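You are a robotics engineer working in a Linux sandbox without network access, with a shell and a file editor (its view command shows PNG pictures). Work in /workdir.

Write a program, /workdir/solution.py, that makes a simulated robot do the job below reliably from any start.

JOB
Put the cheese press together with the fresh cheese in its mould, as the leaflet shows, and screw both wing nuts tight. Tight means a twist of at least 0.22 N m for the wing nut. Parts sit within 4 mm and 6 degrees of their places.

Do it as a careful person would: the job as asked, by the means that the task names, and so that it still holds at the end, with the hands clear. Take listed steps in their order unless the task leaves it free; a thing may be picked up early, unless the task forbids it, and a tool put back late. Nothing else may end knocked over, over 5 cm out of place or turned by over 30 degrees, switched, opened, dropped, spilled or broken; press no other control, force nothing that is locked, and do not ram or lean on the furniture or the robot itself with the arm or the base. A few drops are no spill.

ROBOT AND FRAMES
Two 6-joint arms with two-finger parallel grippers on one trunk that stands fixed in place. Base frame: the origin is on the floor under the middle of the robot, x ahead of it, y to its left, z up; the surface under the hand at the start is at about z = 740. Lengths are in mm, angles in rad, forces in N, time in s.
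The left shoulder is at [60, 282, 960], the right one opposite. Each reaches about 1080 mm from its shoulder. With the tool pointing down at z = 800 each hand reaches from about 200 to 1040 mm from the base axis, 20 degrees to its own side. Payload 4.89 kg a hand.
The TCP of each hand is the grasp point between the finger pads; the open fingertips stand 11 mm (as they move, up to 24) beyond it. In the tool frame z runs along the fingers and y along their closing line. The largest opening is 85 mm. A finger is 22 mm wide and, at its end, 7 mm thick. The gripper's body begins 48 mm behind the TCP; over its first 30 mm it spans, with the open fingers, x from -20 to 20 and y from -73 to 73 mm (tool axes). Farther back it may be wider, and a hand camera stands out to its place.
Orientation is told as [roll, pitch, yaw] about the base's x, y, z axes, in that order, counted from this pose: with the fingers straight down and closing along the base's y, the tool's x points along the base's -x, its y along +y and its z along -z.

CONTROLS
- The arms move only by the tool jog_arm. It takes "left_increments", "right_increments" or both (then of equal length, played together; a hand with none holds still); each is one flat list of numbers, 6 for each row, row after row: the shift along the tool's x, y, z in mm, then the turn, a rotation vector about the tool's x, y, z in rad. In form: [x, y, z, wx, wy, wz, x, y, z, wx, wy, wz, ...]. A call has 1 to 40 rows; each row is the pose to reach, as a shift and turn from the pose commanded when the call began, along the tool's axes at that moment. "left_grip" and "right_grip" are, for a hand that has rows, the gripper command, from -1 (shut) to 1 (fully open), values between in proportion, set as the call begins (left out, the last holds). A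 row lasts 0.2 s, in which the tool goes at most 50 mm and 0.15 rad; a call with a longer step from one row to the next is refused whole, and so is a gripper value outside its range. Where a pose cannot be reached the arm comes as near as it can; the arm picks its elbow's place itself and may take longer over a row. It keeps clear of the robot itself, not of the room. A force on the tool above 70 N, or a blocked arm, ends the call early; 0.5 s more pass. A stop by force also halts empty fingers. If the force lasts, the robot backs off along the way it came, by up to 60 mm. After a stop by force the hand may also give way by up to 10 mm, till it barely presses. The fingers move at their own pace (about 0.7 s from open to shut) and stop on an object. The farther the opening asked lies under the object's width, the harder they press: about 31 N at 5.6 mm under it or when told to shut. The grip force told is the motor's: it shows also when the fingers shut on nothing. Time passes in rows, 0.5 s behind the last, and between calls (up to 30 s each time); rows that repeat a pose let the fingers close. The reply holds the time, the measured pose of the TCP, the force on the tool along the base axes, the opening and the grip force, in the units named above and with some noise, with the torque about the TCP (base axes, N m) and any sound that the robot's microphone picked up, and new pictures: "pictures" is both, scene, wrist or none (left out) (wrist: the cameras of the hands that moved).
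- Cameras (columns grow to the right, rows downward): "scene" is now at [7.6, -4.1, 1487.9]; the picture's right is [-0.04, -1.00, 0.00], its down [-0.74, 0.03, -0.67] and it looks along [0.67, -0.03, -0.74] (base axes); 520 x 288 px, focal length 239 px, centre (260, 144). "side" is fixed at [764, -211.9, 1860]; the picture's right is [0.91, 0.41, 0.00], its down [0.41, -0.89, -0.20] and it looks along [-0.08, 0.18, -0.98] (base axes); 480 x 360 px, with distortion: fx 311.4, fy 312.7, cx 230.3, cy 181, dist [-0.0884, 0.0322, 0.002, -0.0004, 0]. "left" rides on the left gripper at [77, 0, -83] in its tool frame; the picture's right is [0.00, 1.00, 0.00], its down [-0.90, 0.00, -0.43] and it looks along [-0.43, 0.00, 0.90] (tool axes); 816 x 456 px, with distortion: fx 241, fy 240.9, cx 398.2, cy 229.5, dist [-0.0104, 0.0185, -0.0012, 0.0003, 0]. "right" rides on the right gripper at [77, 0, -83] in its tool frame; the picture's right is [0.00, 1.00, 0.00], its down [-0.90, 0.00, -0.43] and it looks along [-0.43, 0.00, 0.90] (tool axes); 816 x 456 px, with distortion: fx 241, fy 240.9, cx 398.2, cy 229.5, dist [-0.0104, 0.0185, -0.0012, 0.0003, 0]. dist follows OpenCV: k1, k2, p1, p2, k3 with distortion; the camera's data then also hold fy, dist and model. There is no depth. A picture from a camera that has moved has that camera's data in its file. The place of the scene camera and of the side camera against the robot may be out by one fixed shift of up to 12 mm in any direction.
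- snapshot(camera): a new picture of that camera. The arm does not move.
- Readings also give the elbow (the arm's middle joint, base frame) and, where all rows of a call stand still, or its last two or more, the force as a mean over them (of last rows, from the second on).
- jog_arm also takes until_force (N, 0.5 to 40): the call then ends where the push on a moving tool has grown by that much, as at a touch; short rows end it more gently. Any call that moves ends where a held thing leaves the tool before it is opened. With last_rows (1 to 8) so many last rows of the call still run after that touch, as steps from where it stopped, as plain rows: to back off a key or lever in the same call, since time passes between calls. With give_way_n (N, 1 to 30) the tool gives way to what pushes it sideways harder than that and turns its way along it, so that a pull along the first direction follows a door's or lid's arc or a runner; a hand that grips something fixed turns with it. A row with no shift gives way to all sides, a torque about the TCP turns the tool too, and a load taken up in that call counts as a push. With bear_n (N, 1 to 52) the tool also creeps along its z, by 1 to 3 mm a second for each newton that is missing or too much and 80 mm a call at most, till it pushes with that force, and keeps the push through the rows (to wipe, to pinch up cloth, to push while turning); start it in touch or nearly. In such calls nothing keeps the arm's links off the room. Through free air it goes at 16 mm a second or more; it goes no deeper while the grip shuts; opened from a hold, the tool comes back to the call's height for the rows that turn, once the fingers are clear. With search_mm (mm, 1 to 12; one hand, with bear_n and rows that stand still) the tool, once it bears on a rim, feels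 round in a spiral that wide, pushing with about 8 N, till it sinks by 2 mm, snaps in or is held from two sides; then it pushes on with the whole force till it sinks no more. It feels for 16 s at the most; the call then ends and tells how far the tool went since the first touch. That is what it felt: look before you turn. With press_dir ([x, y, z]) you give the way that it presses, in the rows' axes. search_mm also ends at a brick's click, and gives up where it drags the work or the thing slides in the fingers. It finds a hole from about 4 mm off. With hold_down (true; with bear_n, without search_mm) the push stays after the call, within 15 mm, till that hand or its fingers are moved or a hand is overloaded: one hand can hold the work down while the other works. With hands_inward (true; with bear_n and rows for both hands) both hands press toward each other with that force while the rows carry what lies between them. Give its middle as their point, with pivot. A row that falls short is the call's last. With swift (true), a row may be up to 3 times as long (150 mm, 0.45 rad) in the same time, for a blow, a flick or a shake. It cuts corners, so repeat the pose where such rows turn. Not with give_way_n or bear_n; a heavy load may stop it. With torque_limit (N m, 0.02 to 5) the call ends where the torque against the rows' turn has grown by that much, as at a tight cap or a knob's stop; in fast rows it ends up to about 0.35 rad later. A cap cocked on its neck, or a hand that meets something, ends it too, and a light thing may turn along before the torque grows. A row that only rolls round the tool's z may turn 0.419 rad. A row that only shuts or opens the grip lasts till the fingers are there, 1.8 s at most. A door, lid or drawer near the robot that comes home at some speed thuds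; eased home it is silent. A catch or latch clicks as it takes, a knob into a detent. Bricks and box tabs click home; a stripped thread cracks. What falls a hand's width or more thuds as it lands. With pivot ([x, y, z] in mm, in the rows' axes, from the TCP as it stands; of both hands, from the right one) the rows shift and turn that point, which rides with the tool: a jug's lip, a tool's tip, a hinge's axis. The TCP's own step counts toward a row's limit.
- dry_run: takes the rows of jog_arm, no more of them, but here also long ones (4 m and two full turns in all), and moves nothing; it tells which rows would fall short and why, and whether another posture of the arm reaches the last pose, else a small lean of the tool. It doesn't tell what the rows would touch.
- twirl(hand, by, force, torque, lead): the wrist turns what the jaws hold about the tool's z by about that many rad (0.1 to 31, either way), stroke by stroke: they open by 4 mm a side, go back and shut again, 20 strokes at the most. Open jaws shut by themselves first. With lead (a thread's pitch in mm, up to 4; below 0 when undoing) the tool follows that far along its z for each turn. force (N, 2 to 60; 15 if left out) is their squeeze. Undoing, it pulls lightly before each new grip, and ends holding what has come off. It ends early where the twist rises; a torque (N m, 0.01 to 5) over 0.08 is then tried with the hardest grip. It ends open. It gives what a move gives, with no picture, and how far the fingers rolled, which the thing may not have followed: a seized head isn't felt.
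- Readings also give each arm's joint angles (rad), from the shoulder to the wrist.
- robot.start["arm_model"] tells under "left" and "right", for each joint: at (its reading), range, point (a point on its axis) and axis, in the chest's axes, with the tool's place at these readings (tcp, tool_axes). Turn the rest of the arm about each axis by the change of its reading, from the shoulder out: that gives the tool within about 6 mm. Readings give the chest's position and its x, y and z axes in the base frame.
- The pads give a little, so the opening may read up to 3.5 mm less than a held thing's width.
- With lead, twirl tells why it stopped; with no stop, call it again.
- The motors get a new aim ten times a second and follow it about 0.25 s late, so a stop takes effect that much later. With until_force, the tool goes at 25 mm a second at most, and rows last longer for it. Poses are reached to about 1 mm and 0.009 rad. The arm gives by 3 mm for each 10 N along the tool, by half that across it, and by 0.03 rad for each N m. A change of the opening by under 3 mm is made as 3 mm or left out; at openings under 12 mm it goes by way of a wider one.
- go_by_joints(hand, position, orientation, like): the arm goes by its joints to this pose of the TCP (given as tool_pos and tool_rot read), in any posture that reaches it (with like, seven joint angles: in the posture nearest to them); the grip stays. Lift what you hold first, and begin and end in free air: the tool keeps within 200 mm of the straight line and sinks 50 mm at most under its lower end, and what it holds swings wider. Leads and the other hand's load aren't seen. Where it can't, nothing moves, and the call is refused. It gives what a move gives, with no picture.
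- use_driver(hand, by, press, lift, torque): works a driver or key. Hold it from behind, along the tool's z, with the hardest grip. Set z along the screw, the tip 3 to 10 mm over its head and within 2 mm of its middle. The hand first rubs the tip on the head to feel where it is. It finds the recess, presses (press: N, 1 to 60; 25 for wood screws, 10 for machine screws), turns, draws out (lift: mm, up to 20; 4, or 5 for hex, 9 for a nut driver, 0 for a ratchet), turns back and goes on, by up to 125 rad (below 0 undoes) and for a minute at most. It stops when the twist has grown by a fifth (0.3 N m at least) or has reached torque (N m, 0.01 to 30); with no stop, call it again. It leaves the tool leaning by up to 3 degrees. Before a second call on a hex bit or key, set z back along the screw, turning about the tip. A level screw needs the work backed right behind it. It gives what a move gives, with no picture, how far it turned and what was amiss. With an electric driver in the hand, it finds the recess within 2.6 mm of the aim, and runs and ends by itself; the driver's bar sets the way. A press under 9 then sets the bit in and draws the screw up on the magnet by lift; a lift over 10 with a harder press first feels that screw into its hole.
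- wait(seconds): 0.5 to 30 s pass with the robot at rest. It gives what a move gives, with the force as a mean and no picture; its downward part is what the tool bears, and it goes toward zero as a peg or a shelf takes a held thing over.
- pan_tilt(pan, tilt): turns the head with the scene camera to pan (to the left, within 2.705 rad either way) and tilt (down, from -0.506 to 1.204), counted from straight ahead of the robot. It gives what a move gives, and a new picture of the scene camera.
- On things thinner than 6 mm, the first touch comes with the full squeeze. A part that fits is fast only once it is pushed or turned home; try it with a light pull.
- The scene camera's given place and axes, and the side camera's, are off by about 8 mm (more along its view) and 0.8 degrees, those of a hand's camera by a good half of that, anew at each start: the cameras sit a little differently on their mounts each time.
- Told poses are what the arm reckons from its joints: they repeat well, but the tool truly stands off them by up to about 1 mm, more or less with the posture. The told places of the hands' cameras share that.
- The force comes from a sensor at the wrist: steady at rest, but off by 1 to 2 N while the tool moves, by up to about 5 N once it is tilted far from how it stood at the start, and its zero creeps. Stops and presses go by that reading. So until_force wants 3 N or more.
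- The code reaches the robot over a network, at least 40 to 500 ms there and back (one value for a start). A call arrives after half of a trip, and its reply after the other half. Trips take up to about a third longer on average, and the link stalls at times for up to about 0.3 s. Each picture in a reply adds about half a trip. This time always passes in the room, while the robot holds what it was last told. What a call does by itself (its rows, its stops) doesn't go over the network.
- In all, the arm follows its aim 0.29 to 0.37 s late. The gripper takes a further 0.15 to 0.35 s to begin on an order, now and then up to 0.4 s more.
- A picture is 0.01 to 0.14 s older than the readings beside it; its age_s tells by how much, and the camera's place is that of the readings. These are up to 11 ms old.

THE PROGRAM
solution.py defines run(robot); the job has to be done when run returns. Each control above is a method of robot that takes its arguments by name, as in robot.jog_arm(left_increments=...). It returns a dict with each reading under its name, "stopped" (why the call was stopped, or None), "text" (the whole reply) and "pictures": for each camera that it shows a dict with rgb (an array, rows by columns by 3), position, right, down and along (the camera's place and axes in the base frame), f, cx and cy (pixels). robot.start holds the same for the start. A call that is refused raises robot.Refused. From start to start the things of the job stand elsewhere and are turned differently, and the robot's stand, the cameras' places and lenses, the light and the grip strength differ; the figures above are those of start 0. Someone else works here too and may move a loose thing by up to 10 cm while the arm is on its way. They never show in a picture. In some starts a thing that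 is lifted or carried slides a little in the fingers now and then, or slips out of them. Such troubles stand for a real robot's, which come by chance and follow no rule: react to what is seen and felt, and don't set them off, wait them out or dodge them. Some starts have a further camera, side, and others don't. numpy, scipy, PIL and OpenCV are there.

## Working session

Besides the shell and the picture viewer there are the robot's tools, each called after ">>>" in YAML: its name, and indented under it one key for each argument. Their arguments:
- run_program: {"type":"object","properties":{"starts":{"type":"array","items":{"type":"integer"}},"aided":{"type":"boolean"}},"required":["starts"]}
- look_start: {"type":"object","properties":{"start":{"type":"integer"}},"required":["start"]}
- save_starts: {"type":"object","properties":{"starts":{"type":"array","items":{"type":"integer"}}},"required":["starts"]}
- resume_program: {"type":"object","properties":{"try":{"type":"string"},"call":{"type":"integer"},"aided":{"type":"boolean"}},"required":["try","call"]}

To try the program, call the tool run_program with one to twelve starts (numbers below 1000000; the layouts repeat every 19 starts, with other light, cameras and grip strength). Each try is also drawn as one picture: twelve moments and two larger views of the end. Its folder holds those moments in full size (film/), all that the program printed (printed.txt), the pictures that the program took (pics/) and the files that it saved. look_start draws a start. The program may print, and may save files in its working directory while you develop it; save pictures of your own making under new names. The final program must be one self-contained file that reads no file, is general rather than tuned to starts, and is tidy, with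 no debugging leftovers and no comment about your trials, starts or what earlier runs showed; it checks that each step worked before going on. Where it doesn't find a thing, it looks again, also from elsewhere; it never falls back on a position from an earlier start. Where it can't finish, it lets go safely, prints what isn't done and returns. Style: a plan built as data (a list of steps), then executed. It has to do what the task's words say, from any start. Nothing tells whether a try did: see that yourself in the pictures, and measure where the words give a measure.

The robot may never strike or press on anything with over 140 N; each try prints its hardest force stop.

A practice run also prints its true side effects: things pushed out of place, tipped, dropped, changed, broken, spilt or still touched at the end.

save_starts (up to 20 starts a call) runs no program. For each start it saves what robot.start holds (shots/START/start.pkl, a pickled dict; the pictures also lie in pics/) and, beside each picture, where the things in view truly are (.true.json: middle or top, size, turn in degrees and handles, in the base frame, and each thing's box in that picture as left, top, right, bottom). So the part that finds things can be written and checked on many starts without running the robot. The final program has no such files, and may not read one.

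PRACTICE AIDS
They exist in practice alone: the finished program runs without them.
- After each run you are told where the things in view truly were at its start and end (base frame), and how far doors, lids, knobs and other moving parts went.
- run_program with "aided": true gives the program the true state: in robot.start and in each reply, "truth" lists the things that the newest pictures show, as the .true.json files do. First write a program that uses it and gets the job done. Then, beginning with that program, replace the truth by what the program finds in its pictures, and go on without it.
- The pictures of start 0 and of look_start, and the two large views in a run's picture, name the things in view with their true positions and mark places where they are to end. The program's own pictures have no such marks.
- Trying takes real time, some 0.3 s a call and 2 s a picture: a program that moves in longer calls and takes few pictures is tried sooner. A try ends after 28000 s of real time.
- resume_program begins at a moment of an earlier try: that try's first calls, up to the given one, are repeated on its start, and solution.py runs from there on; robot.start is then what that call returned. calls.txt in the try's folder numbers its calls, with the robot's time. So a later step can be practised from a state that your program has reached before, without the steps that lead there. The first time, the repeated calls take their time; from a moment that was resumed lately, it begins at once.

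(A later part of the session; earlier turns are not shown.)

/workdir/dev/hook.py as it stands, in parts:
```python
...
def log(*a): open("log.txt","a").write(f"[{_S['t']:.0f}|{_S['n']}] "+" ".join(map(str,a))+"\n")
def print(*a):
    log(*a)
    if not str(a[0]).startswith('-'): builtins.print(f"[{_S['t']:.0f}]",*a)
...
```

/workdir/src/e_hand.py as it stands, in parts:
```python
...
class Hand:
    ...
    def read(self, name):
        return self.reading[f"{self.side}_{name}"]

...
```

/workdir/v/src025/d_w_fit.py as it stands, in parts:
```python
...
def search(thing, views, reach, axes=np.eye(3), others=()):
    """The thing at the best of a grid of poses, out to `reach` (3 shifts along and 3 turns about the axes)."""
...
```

>>> run_program:
  starts: [88,97,76,77,79,81]
  aided: true

```text
start 88: the program ran to its end; ended at 1285 s after 608 calls; force stops 0; side effects: none; picture: runs/026_start88/film.png
truly, at the start (base frame, mm): cheese press base middle [761.0, -50.0, 858.0], turned 180.0 degrees; whey tray middle [550.0, 199.0, 750.0], turned 2.0 degrees; mould strainer middle [480.0, 383.0, 749.0], turned -115.0 degrees; cheese mould middle [601.0, 379.0, 772.0], turned -64.0 degrees; fresh cheese middle [807.0, 129.0, 761.0], turned 103.0 degrees; press follower middle [822.0, 376.0, 757.0], turned -49.0 degrees; pusher block middle [645.0, -426.0, 763.0], turned 127.0 degrees; press bar middle [496.0, -295.0, 749.0], turned -91.0 degrees; spring spacer middle [620.0, -253.0, 747.0], turned 106.0 degrees; press spring middle [579.0, -113.0, 759.0], turned -19.0 degrees; brass collar middle [511.0, -95.0, 744.0], turned 127.0 degrees; spring spacer middle [602.0, -184.0, 747.0], turned -28.0 degrees; press spring middle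 [464.0, -89.0, 759.0], turned 153.0 degrees; brass collar middle [517.0, -502.0, 744.0], turned 76.0 degrees; wing nut middle [435.0, -409.0, 749.0], turned -120.0 degrees; wing nut middle [583.0, -53.0, 749.0], turned -65.0 degrees
truly, at the end (base frame, mm): cheese press base middle [732.0, -42.0, 858.0], turned -179.0 degrees; whey tray middle [733.0, -41.0, 781.0], turned -89.0 degrees; mould strainer middle [732.0, -41.0, 784.0], turned -115.0 degrees; cheese mould middle [733.0, -41.0, 812.0], turned 134.0 degrees; fresh cheese middle [822.0, 82.0, 761.0], turned 105.0 degrees; press follower middle [733.0, -41.0, 797.0], turned -56.0 degrees; pusher block middle [620.0, -385.0, 763.0], turned 164.0 degrees; press bar middle [496.0, -295.0, 749.0], turned -91.0 degrees; spring spacer middle [620.0, -253.0, 747.0], turned 106.0 degrees; press spring middle [579.0, -113.0, 759.0], turned -19.0 degrees; brass collar middle [511.0, -95.0, 744.0], turned 127.0 degrees; spring spacer middle [602.0, -184.0, 747.0], turned -28.0 degrees; press spring middle [464.0, -89.0, 759.0], turned 153.0 degrees; brass collar middle [517.0, -502.0, 744.0], turned 76.0 degrees; wing nut middle [435.0, -409.0, 749.0], turned -120.0 degrees; wing nut middle [583.0, -53.0, 749.0], turned -65.0 degrees
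[142]   trouble: test
[236]   trouble: test
[318]   trouble: test
[440]   trouble: test
[649]   trouble: test
[715]   trouble: the follower is not to be seen in its seat
[767]   trouble: test
[822]   trouble: the follower can't be made out
[894]   trouble: the follower can't be made out
[968]   trouble: the follower can't be made out
[1039]   trouble: the follower can't be made out
[1110]   trouble: the follower can't be made out
[1184]   trouble: the follower can't be made out
[1260]   trouble: the follower can't be made out
[1285] Not done: set the pusher block over the follower's knob; slide the bar down both rods; slide a spacer onto a rod; slide a spacer onto a rod; slide a spring onto a rod; slide a spring onto a rod; slide a collar onto a rod; slide a collar onto a rod; screw a wing nut down a rod; screw a wing nut down a rod.

start 97: the program ran to its end; ended at 707 s after 340 calls; force stops 0; side effects: none; picture: runs/026_start97/film.png
truly, at the start (base frame, mm): cheese press base middle [739.0, -9.0, 858.0], turned 1.0 degrees; whey tray middle [589.0, 250.0, 750.0], turned -80.0 degrees; mould strainer middle [560.0, 378.0, 749.0], turned -107.0 degrees; cheese mould middle [773.0, 358.0, 772.0], turned -37.0 degrees; fresh cheese middle [771.0, 131.0, 768.0], turned 119.0 degrees; press follower middle [888.0, 326.0, 757.0], turned 34.0 degrees; pusher block middle [682.0, -265.0, 763.0], turned -62.0 degrees; press bar middle [527.0, -243.0, 749.0], turned 83.0 degrees; spring spacer middle [663.0, -133.0, 747.0], turned 140.0 degrees; press spring middle [560.0, -107.0, 759.0], turned -163.0 degrees; brass collar middle [620.0, -406.0, 744.0], turned -85.0 degrees; spring spacer middle [549.0, 11.0, 747.0], turned -146.0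 degrees; press spring middle [569.0, -404.0, 759.0], turned 114.0 degrees; brass collar middle [683.0, -408.0, 744.0], turned -148.0 degrees; wing nut middle [696.0, -454.0, 749.0], turned -178.0 degrees; wing nut middle [591.0, -511.0, 749.0], turned -41.0 degrees
truly, at the end (base frame, mm): cheese press base middle [720.0, -14.0, 858.0], turned 2.0 degrees; whey tray middle [720.0, -15.0, 781.0], turned -88.0 degrees; mould strainer middle [720.0, -15.0, 784.0], turned -106.0 degrees; cheese mould middle [720.0, -16.0, 812.0], turned -12.0 degrees; fresh cheese middle [720.0, -13.0, 801.0], turned 78.0 degrees; press follower middle [720.0, -16.0, 839.0], turned 28.0 degrees; pusher block middle [574.0, -235.0, 760.0], turned 18.0 degrees; press bar middle [527.0, -243.0, 749.0], turned 83.0 degrees; spring spacer middle [663.0, -133.0, 747.0], turned 140.0 degrees; press spring middle [560.0, -107.0, 759.0], turned -163.0 degrees; brass collar middle [620.0, -406.0, 744.0], turned -85.0 degrees; spring spacer middle [549.0, 11.0, 747.0], turned -146.0 degrees; press spring middle [569.0, -404.0, 759.0], turned 114.0 degrees; brass collar middle [683.0, -408.0, 744.0], turned -148.0 degrees; wing nut middle [696.0, -454.0, 749.0], turned -178.0 degrees; wing nut middle [591.0, -511.0, 749.0], turned -41.0 degrees
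[123]   trouble: test
[206]   trouble: test
[274]   trouble: test
[406]   trouble: test
[523]   trouble: test
[614]   trouble: test
[628]   trouble: neither hand can bring the pusher block to its place
[646]   trouble: neither hand can bring the pusher block to its place
[655]   trouble: neither hand can bring the pusher block to its place
[664]   trouble: neither hand can bring the pusher block to its place
[673]   trouble: neither hand can bring the pusher block to its place
[682]   trouble: neither hand can bring the pusher block to its place
[682]   trouble: neither hand can bring the pusher block to its place
[707] Not done: set the pusher block over the follower's knob; slide the bar down both rods; slide a spacer onto a rod; slide a spacer onto a rod; slide a spring onto a rod; slide a spring onto a rod; slide a collar onto a rod; slide a collar onto a rod; screw a wing nut down a rod; screw a wing nut down a rod.

start 76: the program ran to its end; ended at 773 s after 377 calls; force stops 0; side effects: none; picture: runs/026_start76/film.png
truly, at the start (base frame, mm): cheese press base middle [656.0, 26.0, 858.0], turned -92.0 degrees; whey tray middle [510.0, 240.0, 750.0], turned 108.0 degrees; mould strainer middle [557.0, 424.0, 749.0], turned 1.0 degrees; cheese mould middle [779.0, 424.0, 772.0], turned -50.0 degrees; fresh cheese middle [634.0, 234.0, 768.0], turned 109.0 degrees; press follower middle [821.0, 142.0, 757.0], turned -160.0 degrees; pusher block middle [526.0, -291.0, 763.0], turned -12.0 degrees; press bar middle [506.0, -84.0, 749.0], turned 83.0 degrees; spring spacer middle [649.0, -256.0, 747.0], turned -176.0 degrees; press spring middle [602.0, -129.0, 759.0], turned -169.0 degrees; brass collar middle [518.0, -394.0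, 744.0], turned -38.0 degrees; spring spacer middle [605.0, -449.0, 747.0], turned 38.0 degrees; press spring middle [787.0, -9.0, 759.0], turned 156.0 degrees; brass collar middle [522.0, -466.0, 744.0], turned -50.0 degrees; wing nut middle [586.0, -186.0, 749.0], turned 87.0 degrees; wing nut middle [636.0, -323.0, 749.0], turned -37.0 degrees
truly, at the end (base frame, mm): cheese press base middle [656.0, 26.0, 858.0], turned -92.0 degrees; whey tray middle [656.0, 27.0, 781.0], turned 88.0 degrees; mould strainer middle [655.0, 26.0, 784.0], turned 2.0 degrees; cheese mould middle [656.0, 26.0, 812.0], turned -46.0 degrees; fresh cheese middle [654.0, 24.0, 801.0], turned 93.0 degrees; press follower middle [656.0, 27.0, 839.0], turned 169.0 degrees; pusher block middle [585.0, -336.0, 760.0], turned 38.0 degrees; press bar middle [506.0, -84.0, 749.0], turned 83.0 degrees; spring spacer middle [649.0, -256.0, 747.0], turned -176.0 degrees; press spring middle [602.0, -129.0, 759.0], turned -169.0 degrees; brass collar middle [518.0, -394.0, 744.0], turned -38.0 degrees; spring spacer middle [605.0, -449.0, 747.0], turned 38.0 degrees; press spring middle [787.0, -9.0, 759.0], turned 156.0 degrees; brass collar middle [522.0, -466.0, 744.0], turned -50.0 degrees; wing nut middle [586.0, -186.0, 749.0], turned 87.0 degrees; wing nut middle [636.0, -323.0, 749.0], turned -37.0 degrees
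[90]   trouble: the whey tray is no longer where it was seen
[144]   trouble: test
[242]   trouble: test
[318]   trouble: test
[436]   trouble: test
[591]   trouble: test
[688]   trouble: test
[701]   trouble: neither hand can bring the pusher block to its place
[714]   trouble: neither hand can bring the pusher block to its place
[724]   trouble: neither hand can bring the pusher block to its place
[734]   trouble: neither hand can bring the pusher block to its place
[743]   trouble: neither hand can bring the pusher block to its place
[752]   trouble: neither hand can bring the pusher block to its place
[752]   trouble: neither hand can bring the pusher block to its place
[772] Not done: set the pusher block over the follower's knob; slide the bar down both rods; slide a spacer onto a rod; slide a spacer onto a rod; slide a spring onto a rod; slide a spring onto a rod; slide a collar onto a rod; slide a collar onto a rod; screw a wing nut down a rod; screw a wing nut down a rod.

start 77: the program ran to its end; ended at 499 s after 261 calls; force stops 0; side effects: none; picture: runs/026_start77/film.png
truly, at the start (base frame, mm): cheese press base middle [565.0, -25.0, 858.0], turned 93.0 degrees; whey tray middle [762.0, -98.0, 750.0], turned -121.0 degrees; mould strainer middle [566.0, 162.0, 749.0], turned -2.0 degrees; cheese mould middle [684.0, 314.0, 772.0], turned -100.0 degrees; fresh cheese middle [694.0, 38.0, 761.0], turned -96.0 degrees; press follower middle [812.0, 224.0, 757.0], turned -131.0 degrees; pusher block middle [644.0, -234.0, 763.0], turned -79.0 degrees; press bar middle [499.0, -308.0, 749.0], turned -89.0 degrees; spring spacer middle [568.0, -294.0, 747.0], turned 85.0 degrees; press spring middle [654.0, -516.0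, 759.0], turned -128.0 degrees; brass collar middle [638.0, -376.0, 744.0], turned 143.0 degrees; spring spacer middle [644.0, -173.0, 747.0], turned 168.0 degrees; press spring middle [658.0, -577.0, 759.0], turned -30.0 degrees; brass collar middle [617.0, -462.0, 744.0], turned 101.0 degrees; wing nut middle [554.0, -486.0, 749.0], turned -46.0 degrees; wing nut middle [510.0, -566.0, 749.0], turned -165.0 degrees
truly, at the end (base frame, mm): cheese press base middle [565.0, -25.0, 858.0], turned 93.0 degrees; whey tray middle [564.0, -26.0, 781.0], turned -87.0 degrees; mould strainer middle [562.0, -27.0, 784.0], turned -11.0 degrees; cheese mould middle [684.0, 314.0, 772.0], turned -100.0 degrees; fresh cheese middle [694.0, 38.0, 761.0], turned -96.0 degrees; press follower middle [812.0, 224.0, 757.0], turned -131.0 degrees; pusher block middle [644.0, -234.0, 763.0], turned -79.0 degrees; press bar middle [499.0, -308.0, 749.0], turned -89.0 degrees; spring spacer middle [568.0, -294.0, 747.0], turned 85.0 degrees; press spring middle [654.0, -516.0, 759.0], turned -128.0 degrees; brass collar middle [638.0, -376.0, 744.0], turned 143.0 degrees; spring spacer middle [644.0, -173.0, 747.0], turned 168.0 degrees; press spring middle [658.0, -577.0, 759.0], turned -30.0 degrees; brass collar middle [617.0, -462.0, 744.0], turned 101.0 degrees; wing nut middle [554.0, -486.0, 749.0], turned -46.0 degrees; wing nut middle [510.0, -566.0, 749.0], turned -165.0 degrees
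[106]   trouble: test
[199]   trouble: test
[254]   trouble: the strainer is not to be seen in its seat
[294]   trouble: the strainer is not to be seen in its seat
[333]   trouble: the strainer is not to be seen in its seat
[373]   trouble: the strainer is not to be seen in its seat
[412]   trouble: the strainer is not to be seen in its seat
[452]   trouble: the strainer is not to be seen in its seat
[491]   trouble: the strainer is not to be seen in its seat
[499] Not done: set the strainer into the tray; stand the mould in the strainer; put the cheese into the mould; lay the follower on the cheese; set the pusher block over the follower's knob; slide the bar down both rods; slide a spacer onto a rod; slide a spacer onto a rod; slide a spring onto a rod; slide a spring onto a rod; slide a collar onto a rod; slide a collar onto a rod; screw a wing nut down a rod; screw a wing nut down a rod.

start 79: the program ran to its end; ended at 1051 s after 491 calls; force stops 0; side effects: cp spacer1 on the floor; picture: runs/026_start79/film.png
truly, at the start (base frame, mm): cheese press base middle [651.0, 33.0, 858.0], turned -84.0 degrees; whey tray middle [556.0, 285.0, 750.0], turned 67.0 degrees; mould strainer middle [534.0, 438.0, 749.0], turned -177.0 degrees; cheese mould middle [834.0, 292.0, 772.0], turned -24.0 degrees; fresh cheese middle [804.0, -33.0, 761.0], turned -129.0 degrees; press follower middle [720.0, 389.0, 757.0], turned -16.0 degrees; pusher block middle [591.0, -242.0, 763.0], turned 70.0 degrees; press bar middle [496.0, -245.0, 749.0], turned -91.0 degrees; spring spacer middle [494.0, -427.0, 747.0], turned 19.0 degrees; press spring middle [567.0, -384.0, 759.0], turned 10.0 degrees; brass collar middle [489.0, -37.0, 744.0],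 turned -152.0 degrees; spring spacer middle [642.0, -312.0, 747.0], turned 152.0 degrees; press spring middle [568.0, -439.0, 759.0], turned 41.0 degrees; brass collar middle [571.0, -338.0, 744.0], turned 78.0 degrees; wing nut middle [578.0, -169.0, 749.0], turned 173.0 degrees; wing nut middle [647.0, -168.0, 749.0], turned -134.0 degrees
truly, at the end (base frame, mm): cheese press base middle [650.0, 33.0, 858.0], turned -84.0 degrees; whey tray middle [651.0, 32.0, 781.0], turned 96.0 degrees; mould strainer middle [651.0, 32.0, 784.0], turned -176.0 degrees; cheese mould middle [650.0, 32.0, 812.0], turned -23.0 degrees; fresh cheese middle [652.0, 34.0, 801.0], turned -125.0 degrees; press follower middle [650.0, 32.0, 839.0], turned -9.0 degrees; pusher block middle [651.0, 32.0, 855.0], turned 106.0 degrees; press bar middle [651.0, 32.0, 887.0], turned -84.0 degrees; spring spacer middle [659.0, -52.0, 903.0], turned 23.0 degrees; press spring middle [567.0, -384.0, 759.0], turned 10.0 degrees; brass collar middle [489.0, -37.0, 744.0], turned -152.0 degrees; spring spacer middle [179.0, -135.0, 7.0], turned -131.0 degrees; press spring middle [568.0, -439.0, 759.0], turned 41.0 degrees; brass collar middle [571.0, -338.0, 744.0], turned 78.0 degrees; wing nut middle [665.0, -262.0, 752.0], turned -77.0 degrees; wing nut middle [647.0, -169.0, 749.0], turned -132.0 degrees
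[107]   trouble: test
[193]   trouble: test
[262]   trouble: the mould is not free to be gripped
[299]   trouble: test
[385]   trouble: test
[501]   trouble: test
[588]   trouble: test
[693]   trouble: test
[804]   trouble: test
[1015]   trouble: neither hand can bring the spacer to its place
[1015]   trouble: neither hand can bring the spacer to its place
[1015]   trouble: neither hand can bring the spacer to its place
[1015]   trouble: neither hand can bring the spacer to its place
[1015]   trouble: neither hand can bring the spacer to its place
[1015]   trouble: neither hand can bring the spacer to its place
[1015]   trouble: neither hand can bring the spacer to its place
[1015]   trouble: neither hand can bring the spacer to its place
[1051] Not done: slide a spacer onto a rod; slide a spring onto a rod; slide a spring onto a rod; slide a collar onto a rod; slide a collar onto a rod; screw a wing nut down a rod; screw a wing nut down a rod.

start 81: the program ran to its end; ended at 1861 s after 927 calls; force stops 0; side effects: none; picture: runs/026_start81/film.png
truly, at the start (base frame, mm): cheese press base middle [755.0, -35.0, 858.0], turned 91.0 degrees; whey tray middle [548.0, 94.0, 750.0], turned -115.0 degrees; mould strainer middle [528.0, 339.0, 749.0], turned -105.0 degrees; cheese mould middle [677.0, 280.0, 772.0], turned 122.0 degrees; fresh cheese middle [695.0, 165.0, 771.0], turned -92.0 degrees; press follower middle [794.0, 286.0, 757.0], turned -141.0 degrees; pusher block middle [482.0, -497.0, 763.0], turned 68.0 degrees; press bar middle [506.0, -115.0, 749.0], turned 86.0 degrees; spring spacer middle [616.0, -487.0, 747.0], turned 135.0 degrees; press spring middle [551.0, -587.0, 759.0], turned -111.0 degrees; brass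 collar middle [523.0, -368.0, 744.0], turned 116.0 degrees; spring spacer middle [599.0, -41.0, 747.0], turned -175.0 degrees; press spring middle [489.0, -287.0, 759.0], turned -166.0 degrees; brass collar middle [656.0, -199.0, 744.0], turned 90.0 degrees; wing nut middle [604.0, -395.0, 749.0], turned 72.0 degrees; wing nut middle [609.0, -195.0, 749.0], turned -95.0 degrees
truly, at the end (base frame, mm): cheese press base middle [752.0, -35.0, 858.0], turned 91.0 degrees; whey tray middle [751.0, -35.0, 781.0], turned -89.0 degrees; mould strainer middle [751.0, -36.0, 784.0], turned -103.0 degrees; cheese mould middle [751.0, -35.0, 812.0], turned 113.0 degrees; fresh cheese middle [751.0, -34.0, 801.0], turned -129.0 degrees; pusher block middle [750.0, -34.0, 855.0], turned -37.0 degrees; press bar middle [752.0, -35.0, 887.0], turned 92.0 degrees; spring spacer middle [749.0, 50.0, 903.0], turned 128.0 degrees; press spring middle [748.0, 49.0, 929.0], turned -16.0 degrees; brass collar middle [750.0, 49.0, 952.0], turned 127.0 degrees; spring spacer middle [754.0, -121.0, 903.0], turned 164.0 degrees; press spring middle [753.0, -121.0, 929.0], turned -167.0 degrees; brass collar middle [754.0, -120.0, 952.0], turned 90.0 degrees; wing nut middle [750.0, 50.0, 973.0], turned 167.0 degrees; wing nut middle [754.0, -120.0, 973.0], turned 16.0 degrees; pantry door middle [99.0, -690.0, 1023.0], turned to 0.0 degrees (shut 0.0, open 100.0)
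truly, parts that move: pantry door turns from 0 (shut) to 100 (open) degrees: 0 at the start, 0 to 0 on the way, 0 at the end
[111]   trouble: test
[192]   trouble: test
[288]   trouble: test
[403]   trouble: test
[512]   trouble: test
[624]   trouble: test
[703]   trouble: it has slipped out of the fingers
[822]   trouble: test
[942]   trouble: test
[1031]   trouble: test
[1120]   trouble: test
[1212]   trouble: test
[1348]   trouble: test
[1433]   trouble: test
[1525]   trouble: test
[1717]   trouble: test
[1861] The press is put together and both wing nuts are tight.
```

```bash
cd /workdir; grep -A9 "DROP cheese" runs/026_start88/log.txt | cut -c1-200; echo; grep -A18 "DROP strainer" runs/026_start77/log.txt | grep -v "press base" | cut -c1-170; echo; grep -A4 "DROP spacer" runs/026_start79/log.txt | cut -c1-170; echo; grep -h -A2 "DROP" runs/026_*/log.txt | grep -E "DROP|hunted" | cut -c1-130 | paste - - | sed 's/  */ /g' | cut -c1-190
```

```text
[440|206]   DROP cheese [821.8  84.5 849.9] tip
[440|206]   trouble: test
[454|214]   hunted cheese [821.7  84.7 760.6] err [-1.3  0.7 -0.4] tilt 0.4/0
[465|219]   refit cheese shift [0.4 0.2 0. ] q [1.06, 0.93] err [-1.   0.9 -0.4] tilt 0.7/0
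[471|222]   gripped cheese left w 55.5 f 0.4 at [822.   84.9 785.1   0.8   0. ] place [730.5 -40.9 865.2   0.8   0. ] merit -2
[479|226]   held cheese shift [-0.2  0.1 -0. ] turn [ 0.   0.2 -0. ] q 0.05 err [-128.4  -72.7  149.4] tilt 0.2/0 w 55.2
[482|228]   held cheese shift [-0.2  0.2  0. ] turn [0.1 0.1 0. ] q 0.00 err [ -39.3 -162.8  149.3] tilt 0.5/0 w 55.2
[484|230]   held cheese shift [ 0.1 -0.1 -0. ] turn [-0.1  0.3  0. ] q 0.01 err [ -92.2 -125.7  127.2] tilt 0.7/0 w 55.2
[484|230]   refit press base shift [ 0.  -0.1  0.2] q [0.92, 0.7, 0.9] err [-0.9  0.7 -0.1] tilt 0.0/0 dyaw 0.3
[484|230]   refit mould shift [ 0.3 -0.4 -0.2] q [0.87, 0.94, 0.94] err [-1.2  0.6  0.3] tilt 0.0/180

[199|90]   DROP strainer [566.  161.8 868.6] 
[199|90]   trouble: test
[214|98]   hunted strainer [564.8 162.6 747.2] err [-0.2 -0.4 -1.8] tilt 0.0/0
[225|103]   refit strainer shift [ 0.2 -0.3  0. ] q [1.11, 1.06] err [-0.  -0.7 -1.8] tilt 0.0/0
[230|106]   gripped strainer left w 76.4 f 22.2 at [565.  162.3 760.2  -2.1   0. ] place [564.8 -23.  799.1  -2.4   0. ] merit 3
[240|110]   held strainer shift [0.8 0.2 0.2] turn [ 0.1 -0.1 -0. ] q 0.83 err [ 0.4 -1.5 -1.7] tilt 0.6/0 w 76.4
[242|112]   held strainer shift [0.8 0.1 0.2] turn [ 0.2 -0.2 -0. ] q 0.68 err [ 0.2 -1.6 -1.5] tilt 0.7/0 w 76.4
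[242|112]   refit whey tray shift [ 0.4  3.5 -0.2] q [0.58, 0.92] err [ 0.9 -0.4  2.2] tilt 0.0/0 dyaw -0.1
[249|115]   lower short -2.8 F [-0.1 -0.4 -0.1] off [ 0.3  0.1 -2.8] 
[254|121]   refit strainer shift [ 0.  -0.9 -4. ] q [] err [ 0.3 -1.5 -2. ] tilt 0.0/0
[254|121]   trouble: the strainer is not to be seen in its seat
[282|134]   refit strainer shift [3.8 2.9 0.9] q [0.4, 0.39] err [4.  2.4 3. ] tilt 0.0/0
[286|137]   gripped strainer left w 76.4 f 21.3 at [569.  -21.6 800.   -2.4   0. ] place [565.3 -24.6 799.   -2.4   0. ] merit 3

[804|401]   DROP spacer [ 647.8 -176.9  821.6] tip
[804|401]   trouble: test
[805|402]    > jog_arm {} pos [ 634.1 -190.5  874.1] F [-0.7 -0.6 -0.9] T [0.07, -0.17, 0.05] w 40.3  heard: thud, thud
[964|464]   hunted spacer [ 568.6 -446.   752.5] err [ 74.6 -19.    5.5] tilt 90.0/0
[979|470]   refit spacer shift [0.5 0.5 0.5] q [1.15, 1.07] err [-0.2 -0.2  0.5] tilt 0.0/0

[144|59] DROP whey tray [533.6 297.4 813. ] 	[167|68] hunted whey tray [535.2 286.9 750.4] err [ 1.2 -0.1 0.4] tilt 0.0/0 dyaw -0.2
[242|105] DROP strainer [561.8 353.9 770.5] 	[253|112] hunted strainer [561.1 346. 749.1] err [-0.9 -0. 0.1] tilt 0.0/0
[318|148] DROP mould [772.3 390. 769.6] 	[372|170] hunted mould [757.1 362.8 772.6] err [-0.9 -0.2 0.6] tilt 0.0/0
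[436|208] DROP cheese [630.2 202.1 835.6] tip	[450|216] hunted cheese [629. 203.5 762.1] err [-0. -0.5 1.1] tilt 0.8/0
[591|313] DROP follower [778.4 112.5 810.9] 	[608|322] hunted follower [772.3 107.5 757.2] err [-0.7 0.5 0.2] tilt 0.0/0
[688|363] DROP pusher block [ 558.4 -298.7 797.4] tip	[701|371] hunted pusher block [ 585.5 -335.4 761.2] err [0.5 0.6 1.2] tilt 90.0/90
[106|45] DROP whey tray [721.3 -85.1 884.6] 	[132|54] hunted whey tray [716.2 -82.7 768.3] err [0.2 0.3 3.3] tilt 14.5/16 dyaw -0.7
[199|90] DROP strainer [566. 161.8 868.6] 	[214|98] hunted strainer [564.8 162.6 747.2] err [-0.2 -0.4 -1.8] tilt 0.0/0
[107|45] DROP whey tray [565.2 236.2 916. ] 	[125|54] hunted whey tray [567. 223.7 750.5] err [-0. -0.3 0.5] tilt 0.0/0 dyaw 0.2
[193|90] DROP strainer [536.6 421.6 769. ] 	[208|98] hunted strainer [538.7 401.2 748.5] err [ 0.7 0.2 -0.5] tilt 0.0/0
[299|149] DROP mould [842.9 373.6 799.9] tip	[311|157] hunted mould [864.6 397.1 771. ] err [-0.4 0.1 -1. ] tilt 0.0/0
[385|196] DROP cheese [805. -33.9 889.1] 	[402|205] hunted cheese [795.1 -21.5 762.3] err [0.1 0.5 1.3] tilt 1.3/0
[501|259] DROP follower [715.3 271.8 799.9] 	[517|268] hunted follower [715.2 270.8 765.9] err [ 0.2 -0.2 -1.1] tilt 1.5/0
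[588|306] DROP pusher block [ 596.4 -154.9 790.1] 	[599|314] hunted pusher block [ 598.2 -157.4 763.3] err [-0.8 0.6 0.3] tilt 0.0/0
[693|353] DROP bar [ 540.3 -104.2 801.3] 	[704|361] hunted bar [ 533.9 -103.9 749.2] err [-0.1 0.1 0.2] tilt 0.0/0 dyaw -0.1
[804|401] DROP spacer [ 647.8 -176.9 821.6] tip	[111|45] DROP whey tray [596.4 53. 811.7] 
[129|54] hunted whey tray [597.2 53. 751.3] err [1.2 0. 1.3] tilt 0.0/0 dyaw -0.1	[192|89] DROP strainer [543.3 307.8 770.8] 
[203|96] hunted strainer [551.4 291.4 748.9] err [ 0.4 0.4 -0.1] tilt 0.0/0	[288|148] DROP mould [652. 225. 849.1] tip
[303|156] hunted mould [604.9 192.8 774.5] err [ 0.9 -0.2 0.5] tilt 90.0/90	[403|209] DROP cheese [718.9 188.4 861. ] tip
[418|217] hunted cheese [732.8 215.2 769.1] err [0.8 0.2 0.1] tilt 22.7/22	[512|271] DROP follower [776.5 227.1 794.9] 
[525|279] hunted follower [773.9 217.9 756.8] err [ 0.9 0.9 -0.2] tilt 0.0/0	[624|333] DROP pusher block [ 503.3 -469.1 769.8] 
[638|341] hunted pusher block [ 504.2 -503. 760.8] err [ 0.2 -0. 0.8] tilt 90.0/90	[822|432] DROP bar [ 537.2 -104.6 770.1] 
[835|440] hunted bar [ 545.5 -101.9 749.5] err [-0.5 -0.9 0.5] tilt 0.0/0 dyaw -0.2	[942|481] DROP spacer [641.3 -46.3 859. ] 
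[959|490] hunted spacer [651.9 -47.5 747.8] err [-0.1 -0.5 0.8] tilt 0.0/0	[1031|527] DROP spacer [ 628.6 -437. 789.9] 
[1048|536] hunted spacer [ 628.9 -418.2 747.9] err [-0.1 -0.2 0.9] tilt 0.0/0	[1120|573] DROP spring [ 529.2 -254.5 770.3] 
[1134|581] hunted spring [ 542.9 -244.8 759.6] err [-0.1 -0.8 0.6] tilt 0.0/0	[1212|621] DROP spring [ 585.7 -458.4 779.8] 
[1230|630] hunted spring [ 616.5 -456.3 749.1] err [-0.5 -1.3 -0.9] tilt 90.0/90	[1348|689] DROP collar [ 670.8 -180.1 866.1] 
[1367|698] hunted collar [ 679.3 -171.5 744.6] err [ 0.3 -0.5 0.6] tilt 0.0/0	[1433|735] DROP collar [ 572.1 -237. 791.1] 
[1447|743] hunted collar [ 565. -216.5 744.5] err [ 0. -0.5 0.5] tilt 0.0/0	[1525|780] DROP wing nut [ 620.8 -195.5 780.5] 
[1550|789] hunted wing nut [ 617.4 -188. 750.1] err [-0.6 -1. 0.1] tilt 91.9/90 dyaw -15.7	[1717|861] DROP wing nut [ 603.4 -379.5 779.5] 
[1731|869] hunted wing nut [ 601.6 -430.4 749.9] err [ 0.6 -0.4 -0.1] tilt 88.0/90 dyaw -8.4	[142|57] DROP whey tray [645.3 110.8 799.8] 
[161|66] hunted whey tray [647.8 108.1 751.1] err [-1.2 1.1 1.1] tilt 0.0/0 dyaw -0.1	[236|102] DROP strainer [510. 340.1 789.8] 
[248|109] hunted strainer [518. 331.8 748.5] err [-1. -0.2 -0.5] tilt 0.0/0	[318|144] DROP mould [633. 261.2 788.2] 
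[332|152] hunted mould [598.5 320.8 774.4] err [-1.5 -0.2 0.4] tilt 90.0/90	[440|206] DROP cheese [821.8 84.5 849.9] tip
[454|214] hunted cheese [821.7 84.7 760.6] err [-1.3 0.7 -0.4] tilt 0.4/0	[649|323] DROP follower [804.4 203.7 769.7] 
[662|331] hunted follower [800.4 180.4 756.8] err [-1.6 0.4 -0.2] tilt 0.0/0	[767|381] DROP pusher block [ 651. -409.3 770.6] 
[785|390] hunted pusher block [ 651.2 -395.2 764.2] err [ 0.2 -0.2 1.2] tilt 0.0/0	[123|57] DROP whey tray [617.9 184.8 801.6] 
[140|66] hunted whey tray [622.4 173.5 750.9] err [-0.6 0.5 0.9] tilt 0.0/0 dyaw -0.3	[206|103] DROP strainer [576.3 347.6 769.9] 
[216|110] hunted strainer [583.7 329.5 749.1] err [0.7 0.5 0.1] tilt 0.0/0	[274|146] DROP mould [770.1 323.6 769. ] 
[345|175] hunted mould [773.1 300.8 772.5] err [0.1 0.8 0.5] tilt 0.0/0	[406|213] DROP cheese [730.5 67.1 841.8] tip
[419|221] hunted cheese [723.1 121.9 760.5] err [ 0.1 0.9 -0.5] tilt 0.5/0	[523|276] DROP follower [851.8 276.5 780.3] 
[540|285] hunted follower [848. 265.6 757.1] err [-0. 0.6 0.1] tilt 0.0/0	[614|325] DROP pusher block [ 699.3 -104.5 849.6] tip
[628|333] hunted pusher block [ 574.7 -235.6 759.8] err [ 0.7 -0.6 -0.2] tilt 90.0/90	
```

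```bash
cd /workdir && grep "gripped cheese" runs/02[3-6]_*/log.txt | sed 's/runs.//; s/.log.txt//' | awk '{print $1,$6,$8}' | sed 's/:\[[^ ]*//' | paste - - - -; echo; python3 - <<'E'
import re,glob,collections,numpy as np
Q=collections.defaultdict(list)
for f in glob.glob('/workdir/runs/02[4-6]_*/log.txt'):
    cur=[]
    for l in open(f):
        m=re.search(r'  held (.*?) shift .* q (\S+)',l)
        if m: cur.append((m.group(1),float(m.group(2))))
        elif cur: Q[cur[0][0]].append(max(q for _,q in cur)); cur=[]
for k,q in Q.items(): print(k,len(q),np.sort(q)[:7],np.median(q))
C=collections.defaultdict(list)
for f in glob.glob('/workdir/runs/02[4-6]_*/log.txt'):
    L=open(f).read().split('\n')
    for a,b in zip(L,L[1:]):
        if ' seated ' in b and 'refit' in a:
            C[re.search(r'seated (.*?) off',b).group(1)].append((max(eval(re.search(r' q (\[.*?\])',a).group(1))),f[19:27]))
for k,q in C.items(): print('seated',k,len(q),sorted(q)[:4],np.median([x for x,_ in q]))
E
dev/lg 026_start88 230 300 170 | grep -v "press base"
```

```text
023_start42 55.9 2.0	023_start44 56.4 3.0	023_start46 55.9 1.9	023_start50 55.6 2.2
024_start57 56.4 1.4	024_start58 56.4 3.6	024_start59 56.4 3.5	024_start60 56.0 1.7
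024_start63 56.4 3.1	025_start65 56.0 2.0	025_start71 56.0 2.4	025_start78 56.1 1.7
025_start80 55.9 1.5	025_start82 56.0 1.4	026_start76 56.4 2.1	026_start76 56.4 1.0
026_start79 55.9 2.2	026_start79 55.5 1.2	026_start81 56.4 3.9	026_start81 55.9 2.9
026_start88 55.5 2.3	026_start88 55.5 0.4	026_start97 56.0 1.0	026_start97 56.4 2.6

whey tray 19 [0.84 0.88 0.89 0.94 0.94 0.96 1.  ] 1.02
strainer 18 [0.67 0.68 0.69 0.76 0.79 0.79 0.8 ] 0.815
mould 22 [0.58 0.62 0.62 0.78 0.83 0.83 0.84] 0.925
cheese 15 [0.05 0.85 0.87 0.89 0.9  0.91 0.92] 0.92
follower 15 [0.45 0.51 0.52 0.52 0.56 0.58 0.61] 0.62
pusher block 27 [0.64 0.64 0.65 0.66 0.67 0.67 0.68] 0.75
bar 25 [0.   0.02 0.05 0.09 0.12 0.13 0.14] 0.64
spacer 21 [0.67 0.72 0.74 0.74 0.78 0.79 0.81] 0.85
spring 21 [0.09 0.43 0.47 0.51 0.51 0.52 0.52] 0.6
collar 20 [0.61 0.62 0.65 0.67 0.68 0.69 0.7 ] 0.735
wing nut 60 [0.02 0.23 0.29 0.37 0.38 0.4  0.43] 0.605
seated whey tray 17 [(1.05, 'tart57/l'), (1.05, 'tart60/l'), (1.08, 'tart58/l'), (1.08, 'tart81/l')] 1.11
seated strainer 20 [(0.61, 'tart58/l'), (0.63, 'tart63/l'), (0.64, 'tart63/l'), (0.65, 'tart65/l')] 0.725
seated mould 16 [(1.0, 'tart58/l'), (1.03, 'tart79/l'), (1.05, 'tart60/l'), (1.05, 'tart65/l')] 1.0750000000000002
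seated cheese 37 [(0.32, 'tart88/l'), (0.34, 'tart88/l'), (0.41, 'tart88/l'), (0.43, 'tart88/l')] 0.6
seated follower 18 [(0.45, 'tart65/l'), (0.5, 'tart58/l'), (0.52, 'tart59/l'), (0.53, 'tart60/l')] 0.575
seated pusher block 15 [(0.57, 'tart78/l'), (0.61, 'tart81/l'), (0.67, 'tart63/l'), (0.69, 'tart71/l')] 0.73
seated bar 11 [(0.67, 'tart59/l'), (0.68, 'tart80/l'), (0.69, 'tart71/l'), (0.7, 'tart65/l')] 0.73
seated spacer 21 [(0.97, 'tart59/l'), (0.98, 'tart80/l'), (0.99, 'tart59/l'), (1.0, 'tart79/l')] 1.07
seated spring 19 [(0.29, 'tart59/l'), (0.32, 'tart81/l'), (0.36, 'tart59/l'), (0.37, 'tart80/l')] 0.43
seated collar 20 [(0.45, 'tart63/l'), (0.47, 'tart57/l'), (0.5, 'tart58/l'), (0.51, 'tart63/l')] 0.58
[484|230]   held cheese shift [ 0.1 -0.1 -0. ] turn [-0.1  0.3  0. ] q 0.01 err [ -92.2 -125.7  127.2] tilt 0.7/0 w 55.2
[484|230]   refit mould shift [ 0.3 -0.4 -0.2] q [0.87, 0.94, 0.94] err [-1.2  0.6  0.3] tilt 0.0/180
[492|233]   lower short -0.3 F [0.3 0.  1.3] off [-0.1  0.7 -0.3] 
[499|239]   refit cheese shift [ 3.  -2.9 -0.1] q [0.25, 0.32] err [ -89.2 -128.6   39.6] tilt 0.0/0
[502|241]   refit cheese shift [ 3.8 -2.3 -0.2] q [0.24, 0.43, 0.36] err [ -88.4 -128.    39.4] tilt 0.0/0
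[502|241]   seated cheese off [ 3.6 -1.8] z 39.8 
[510|246]   refit mould shift [-0.2 -0.1  0. ] q [0.94, 1.1] err [-1.4  1.  -0. ] tilt 0.0/180
[517|249]   gripped mould left w 68.5 f 39.8 at [730.6 -41.  840.8  -0.8   0. ] place [730.7 -41.3 840.9  -0.8   0. ] merit 3
[526|256]   refit cheese shift [-5.  -4.3  0.1] q [0.17, 0.4] err [ -93.1 -132.4   39.6] tilt 0.0/0
[528|258]   refit cheese shift [-6.7 -4.1  0. ] q [0.2, 0.34] err [ -94.9 -132.1   39.6] tilt 0.0/0
[531|260]   refit cheese shift [-6.7 -4.2 -0.1] q [0.2, 0.34, 0.31] err [ -95.1 -132.1   39.5] tilt 0.0/0
[531|260]   seated cheese off [-3.2 -6. ] z 39.9 
[536|265]   refit mould shift [-0.2 -0.2  0.1] q [0.93, 1.08] err [-1.3  0.7  0.2] tilt 0.0/180
[543|268]   gripped mould left w 68.5 f 39.8 at [729.7 -40.3 841.   -0.8   0. ] place [729.7 -40.3 840.8  -0.8   0. ] merit 3
[552|275]   refit cheese shift [ 6.   7.  -0.1] q [0.41, 0.41] err [ -88.9 -125.2   39.6] tilt 0.0/0
[552|275]   seated cheese off [2.9 1. ] z 39.9 
[570|281]   refit mould shift [ 0.6  0.2 -0.4] q [0.9, 0.97] err [-0.3 -0.2  2.2] tilt 0.0/180
[576|284]   gripped mould right w 68.5 f 40.2 at [732.7 -40.2 843.    2.4   0. ] place [731.4 -40.1 841.    2.4   0. ] merit 3
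[586|291]   refit cheese shift [-7.2 -3.6 -0.1] q [0.15, 0.28] err [ -95.4 -129.1   42. ] tilt 0.0/0
[588|293]   refit cheese shift [-7.4 -3.6 -0. ] q [0.14, 0.29] err [ -95.5 -129.1   42. ] tilt 0.0/0
[591|295]   refit cheese shift [-7.4 -4.8  0.3] q [0.07, 0.32, 0.29] err [ -95.4 -130.3   42.4] tilt 0.0/0
[591|295]   seated cheese off [-4.5 -3.7] z 40.3 
```

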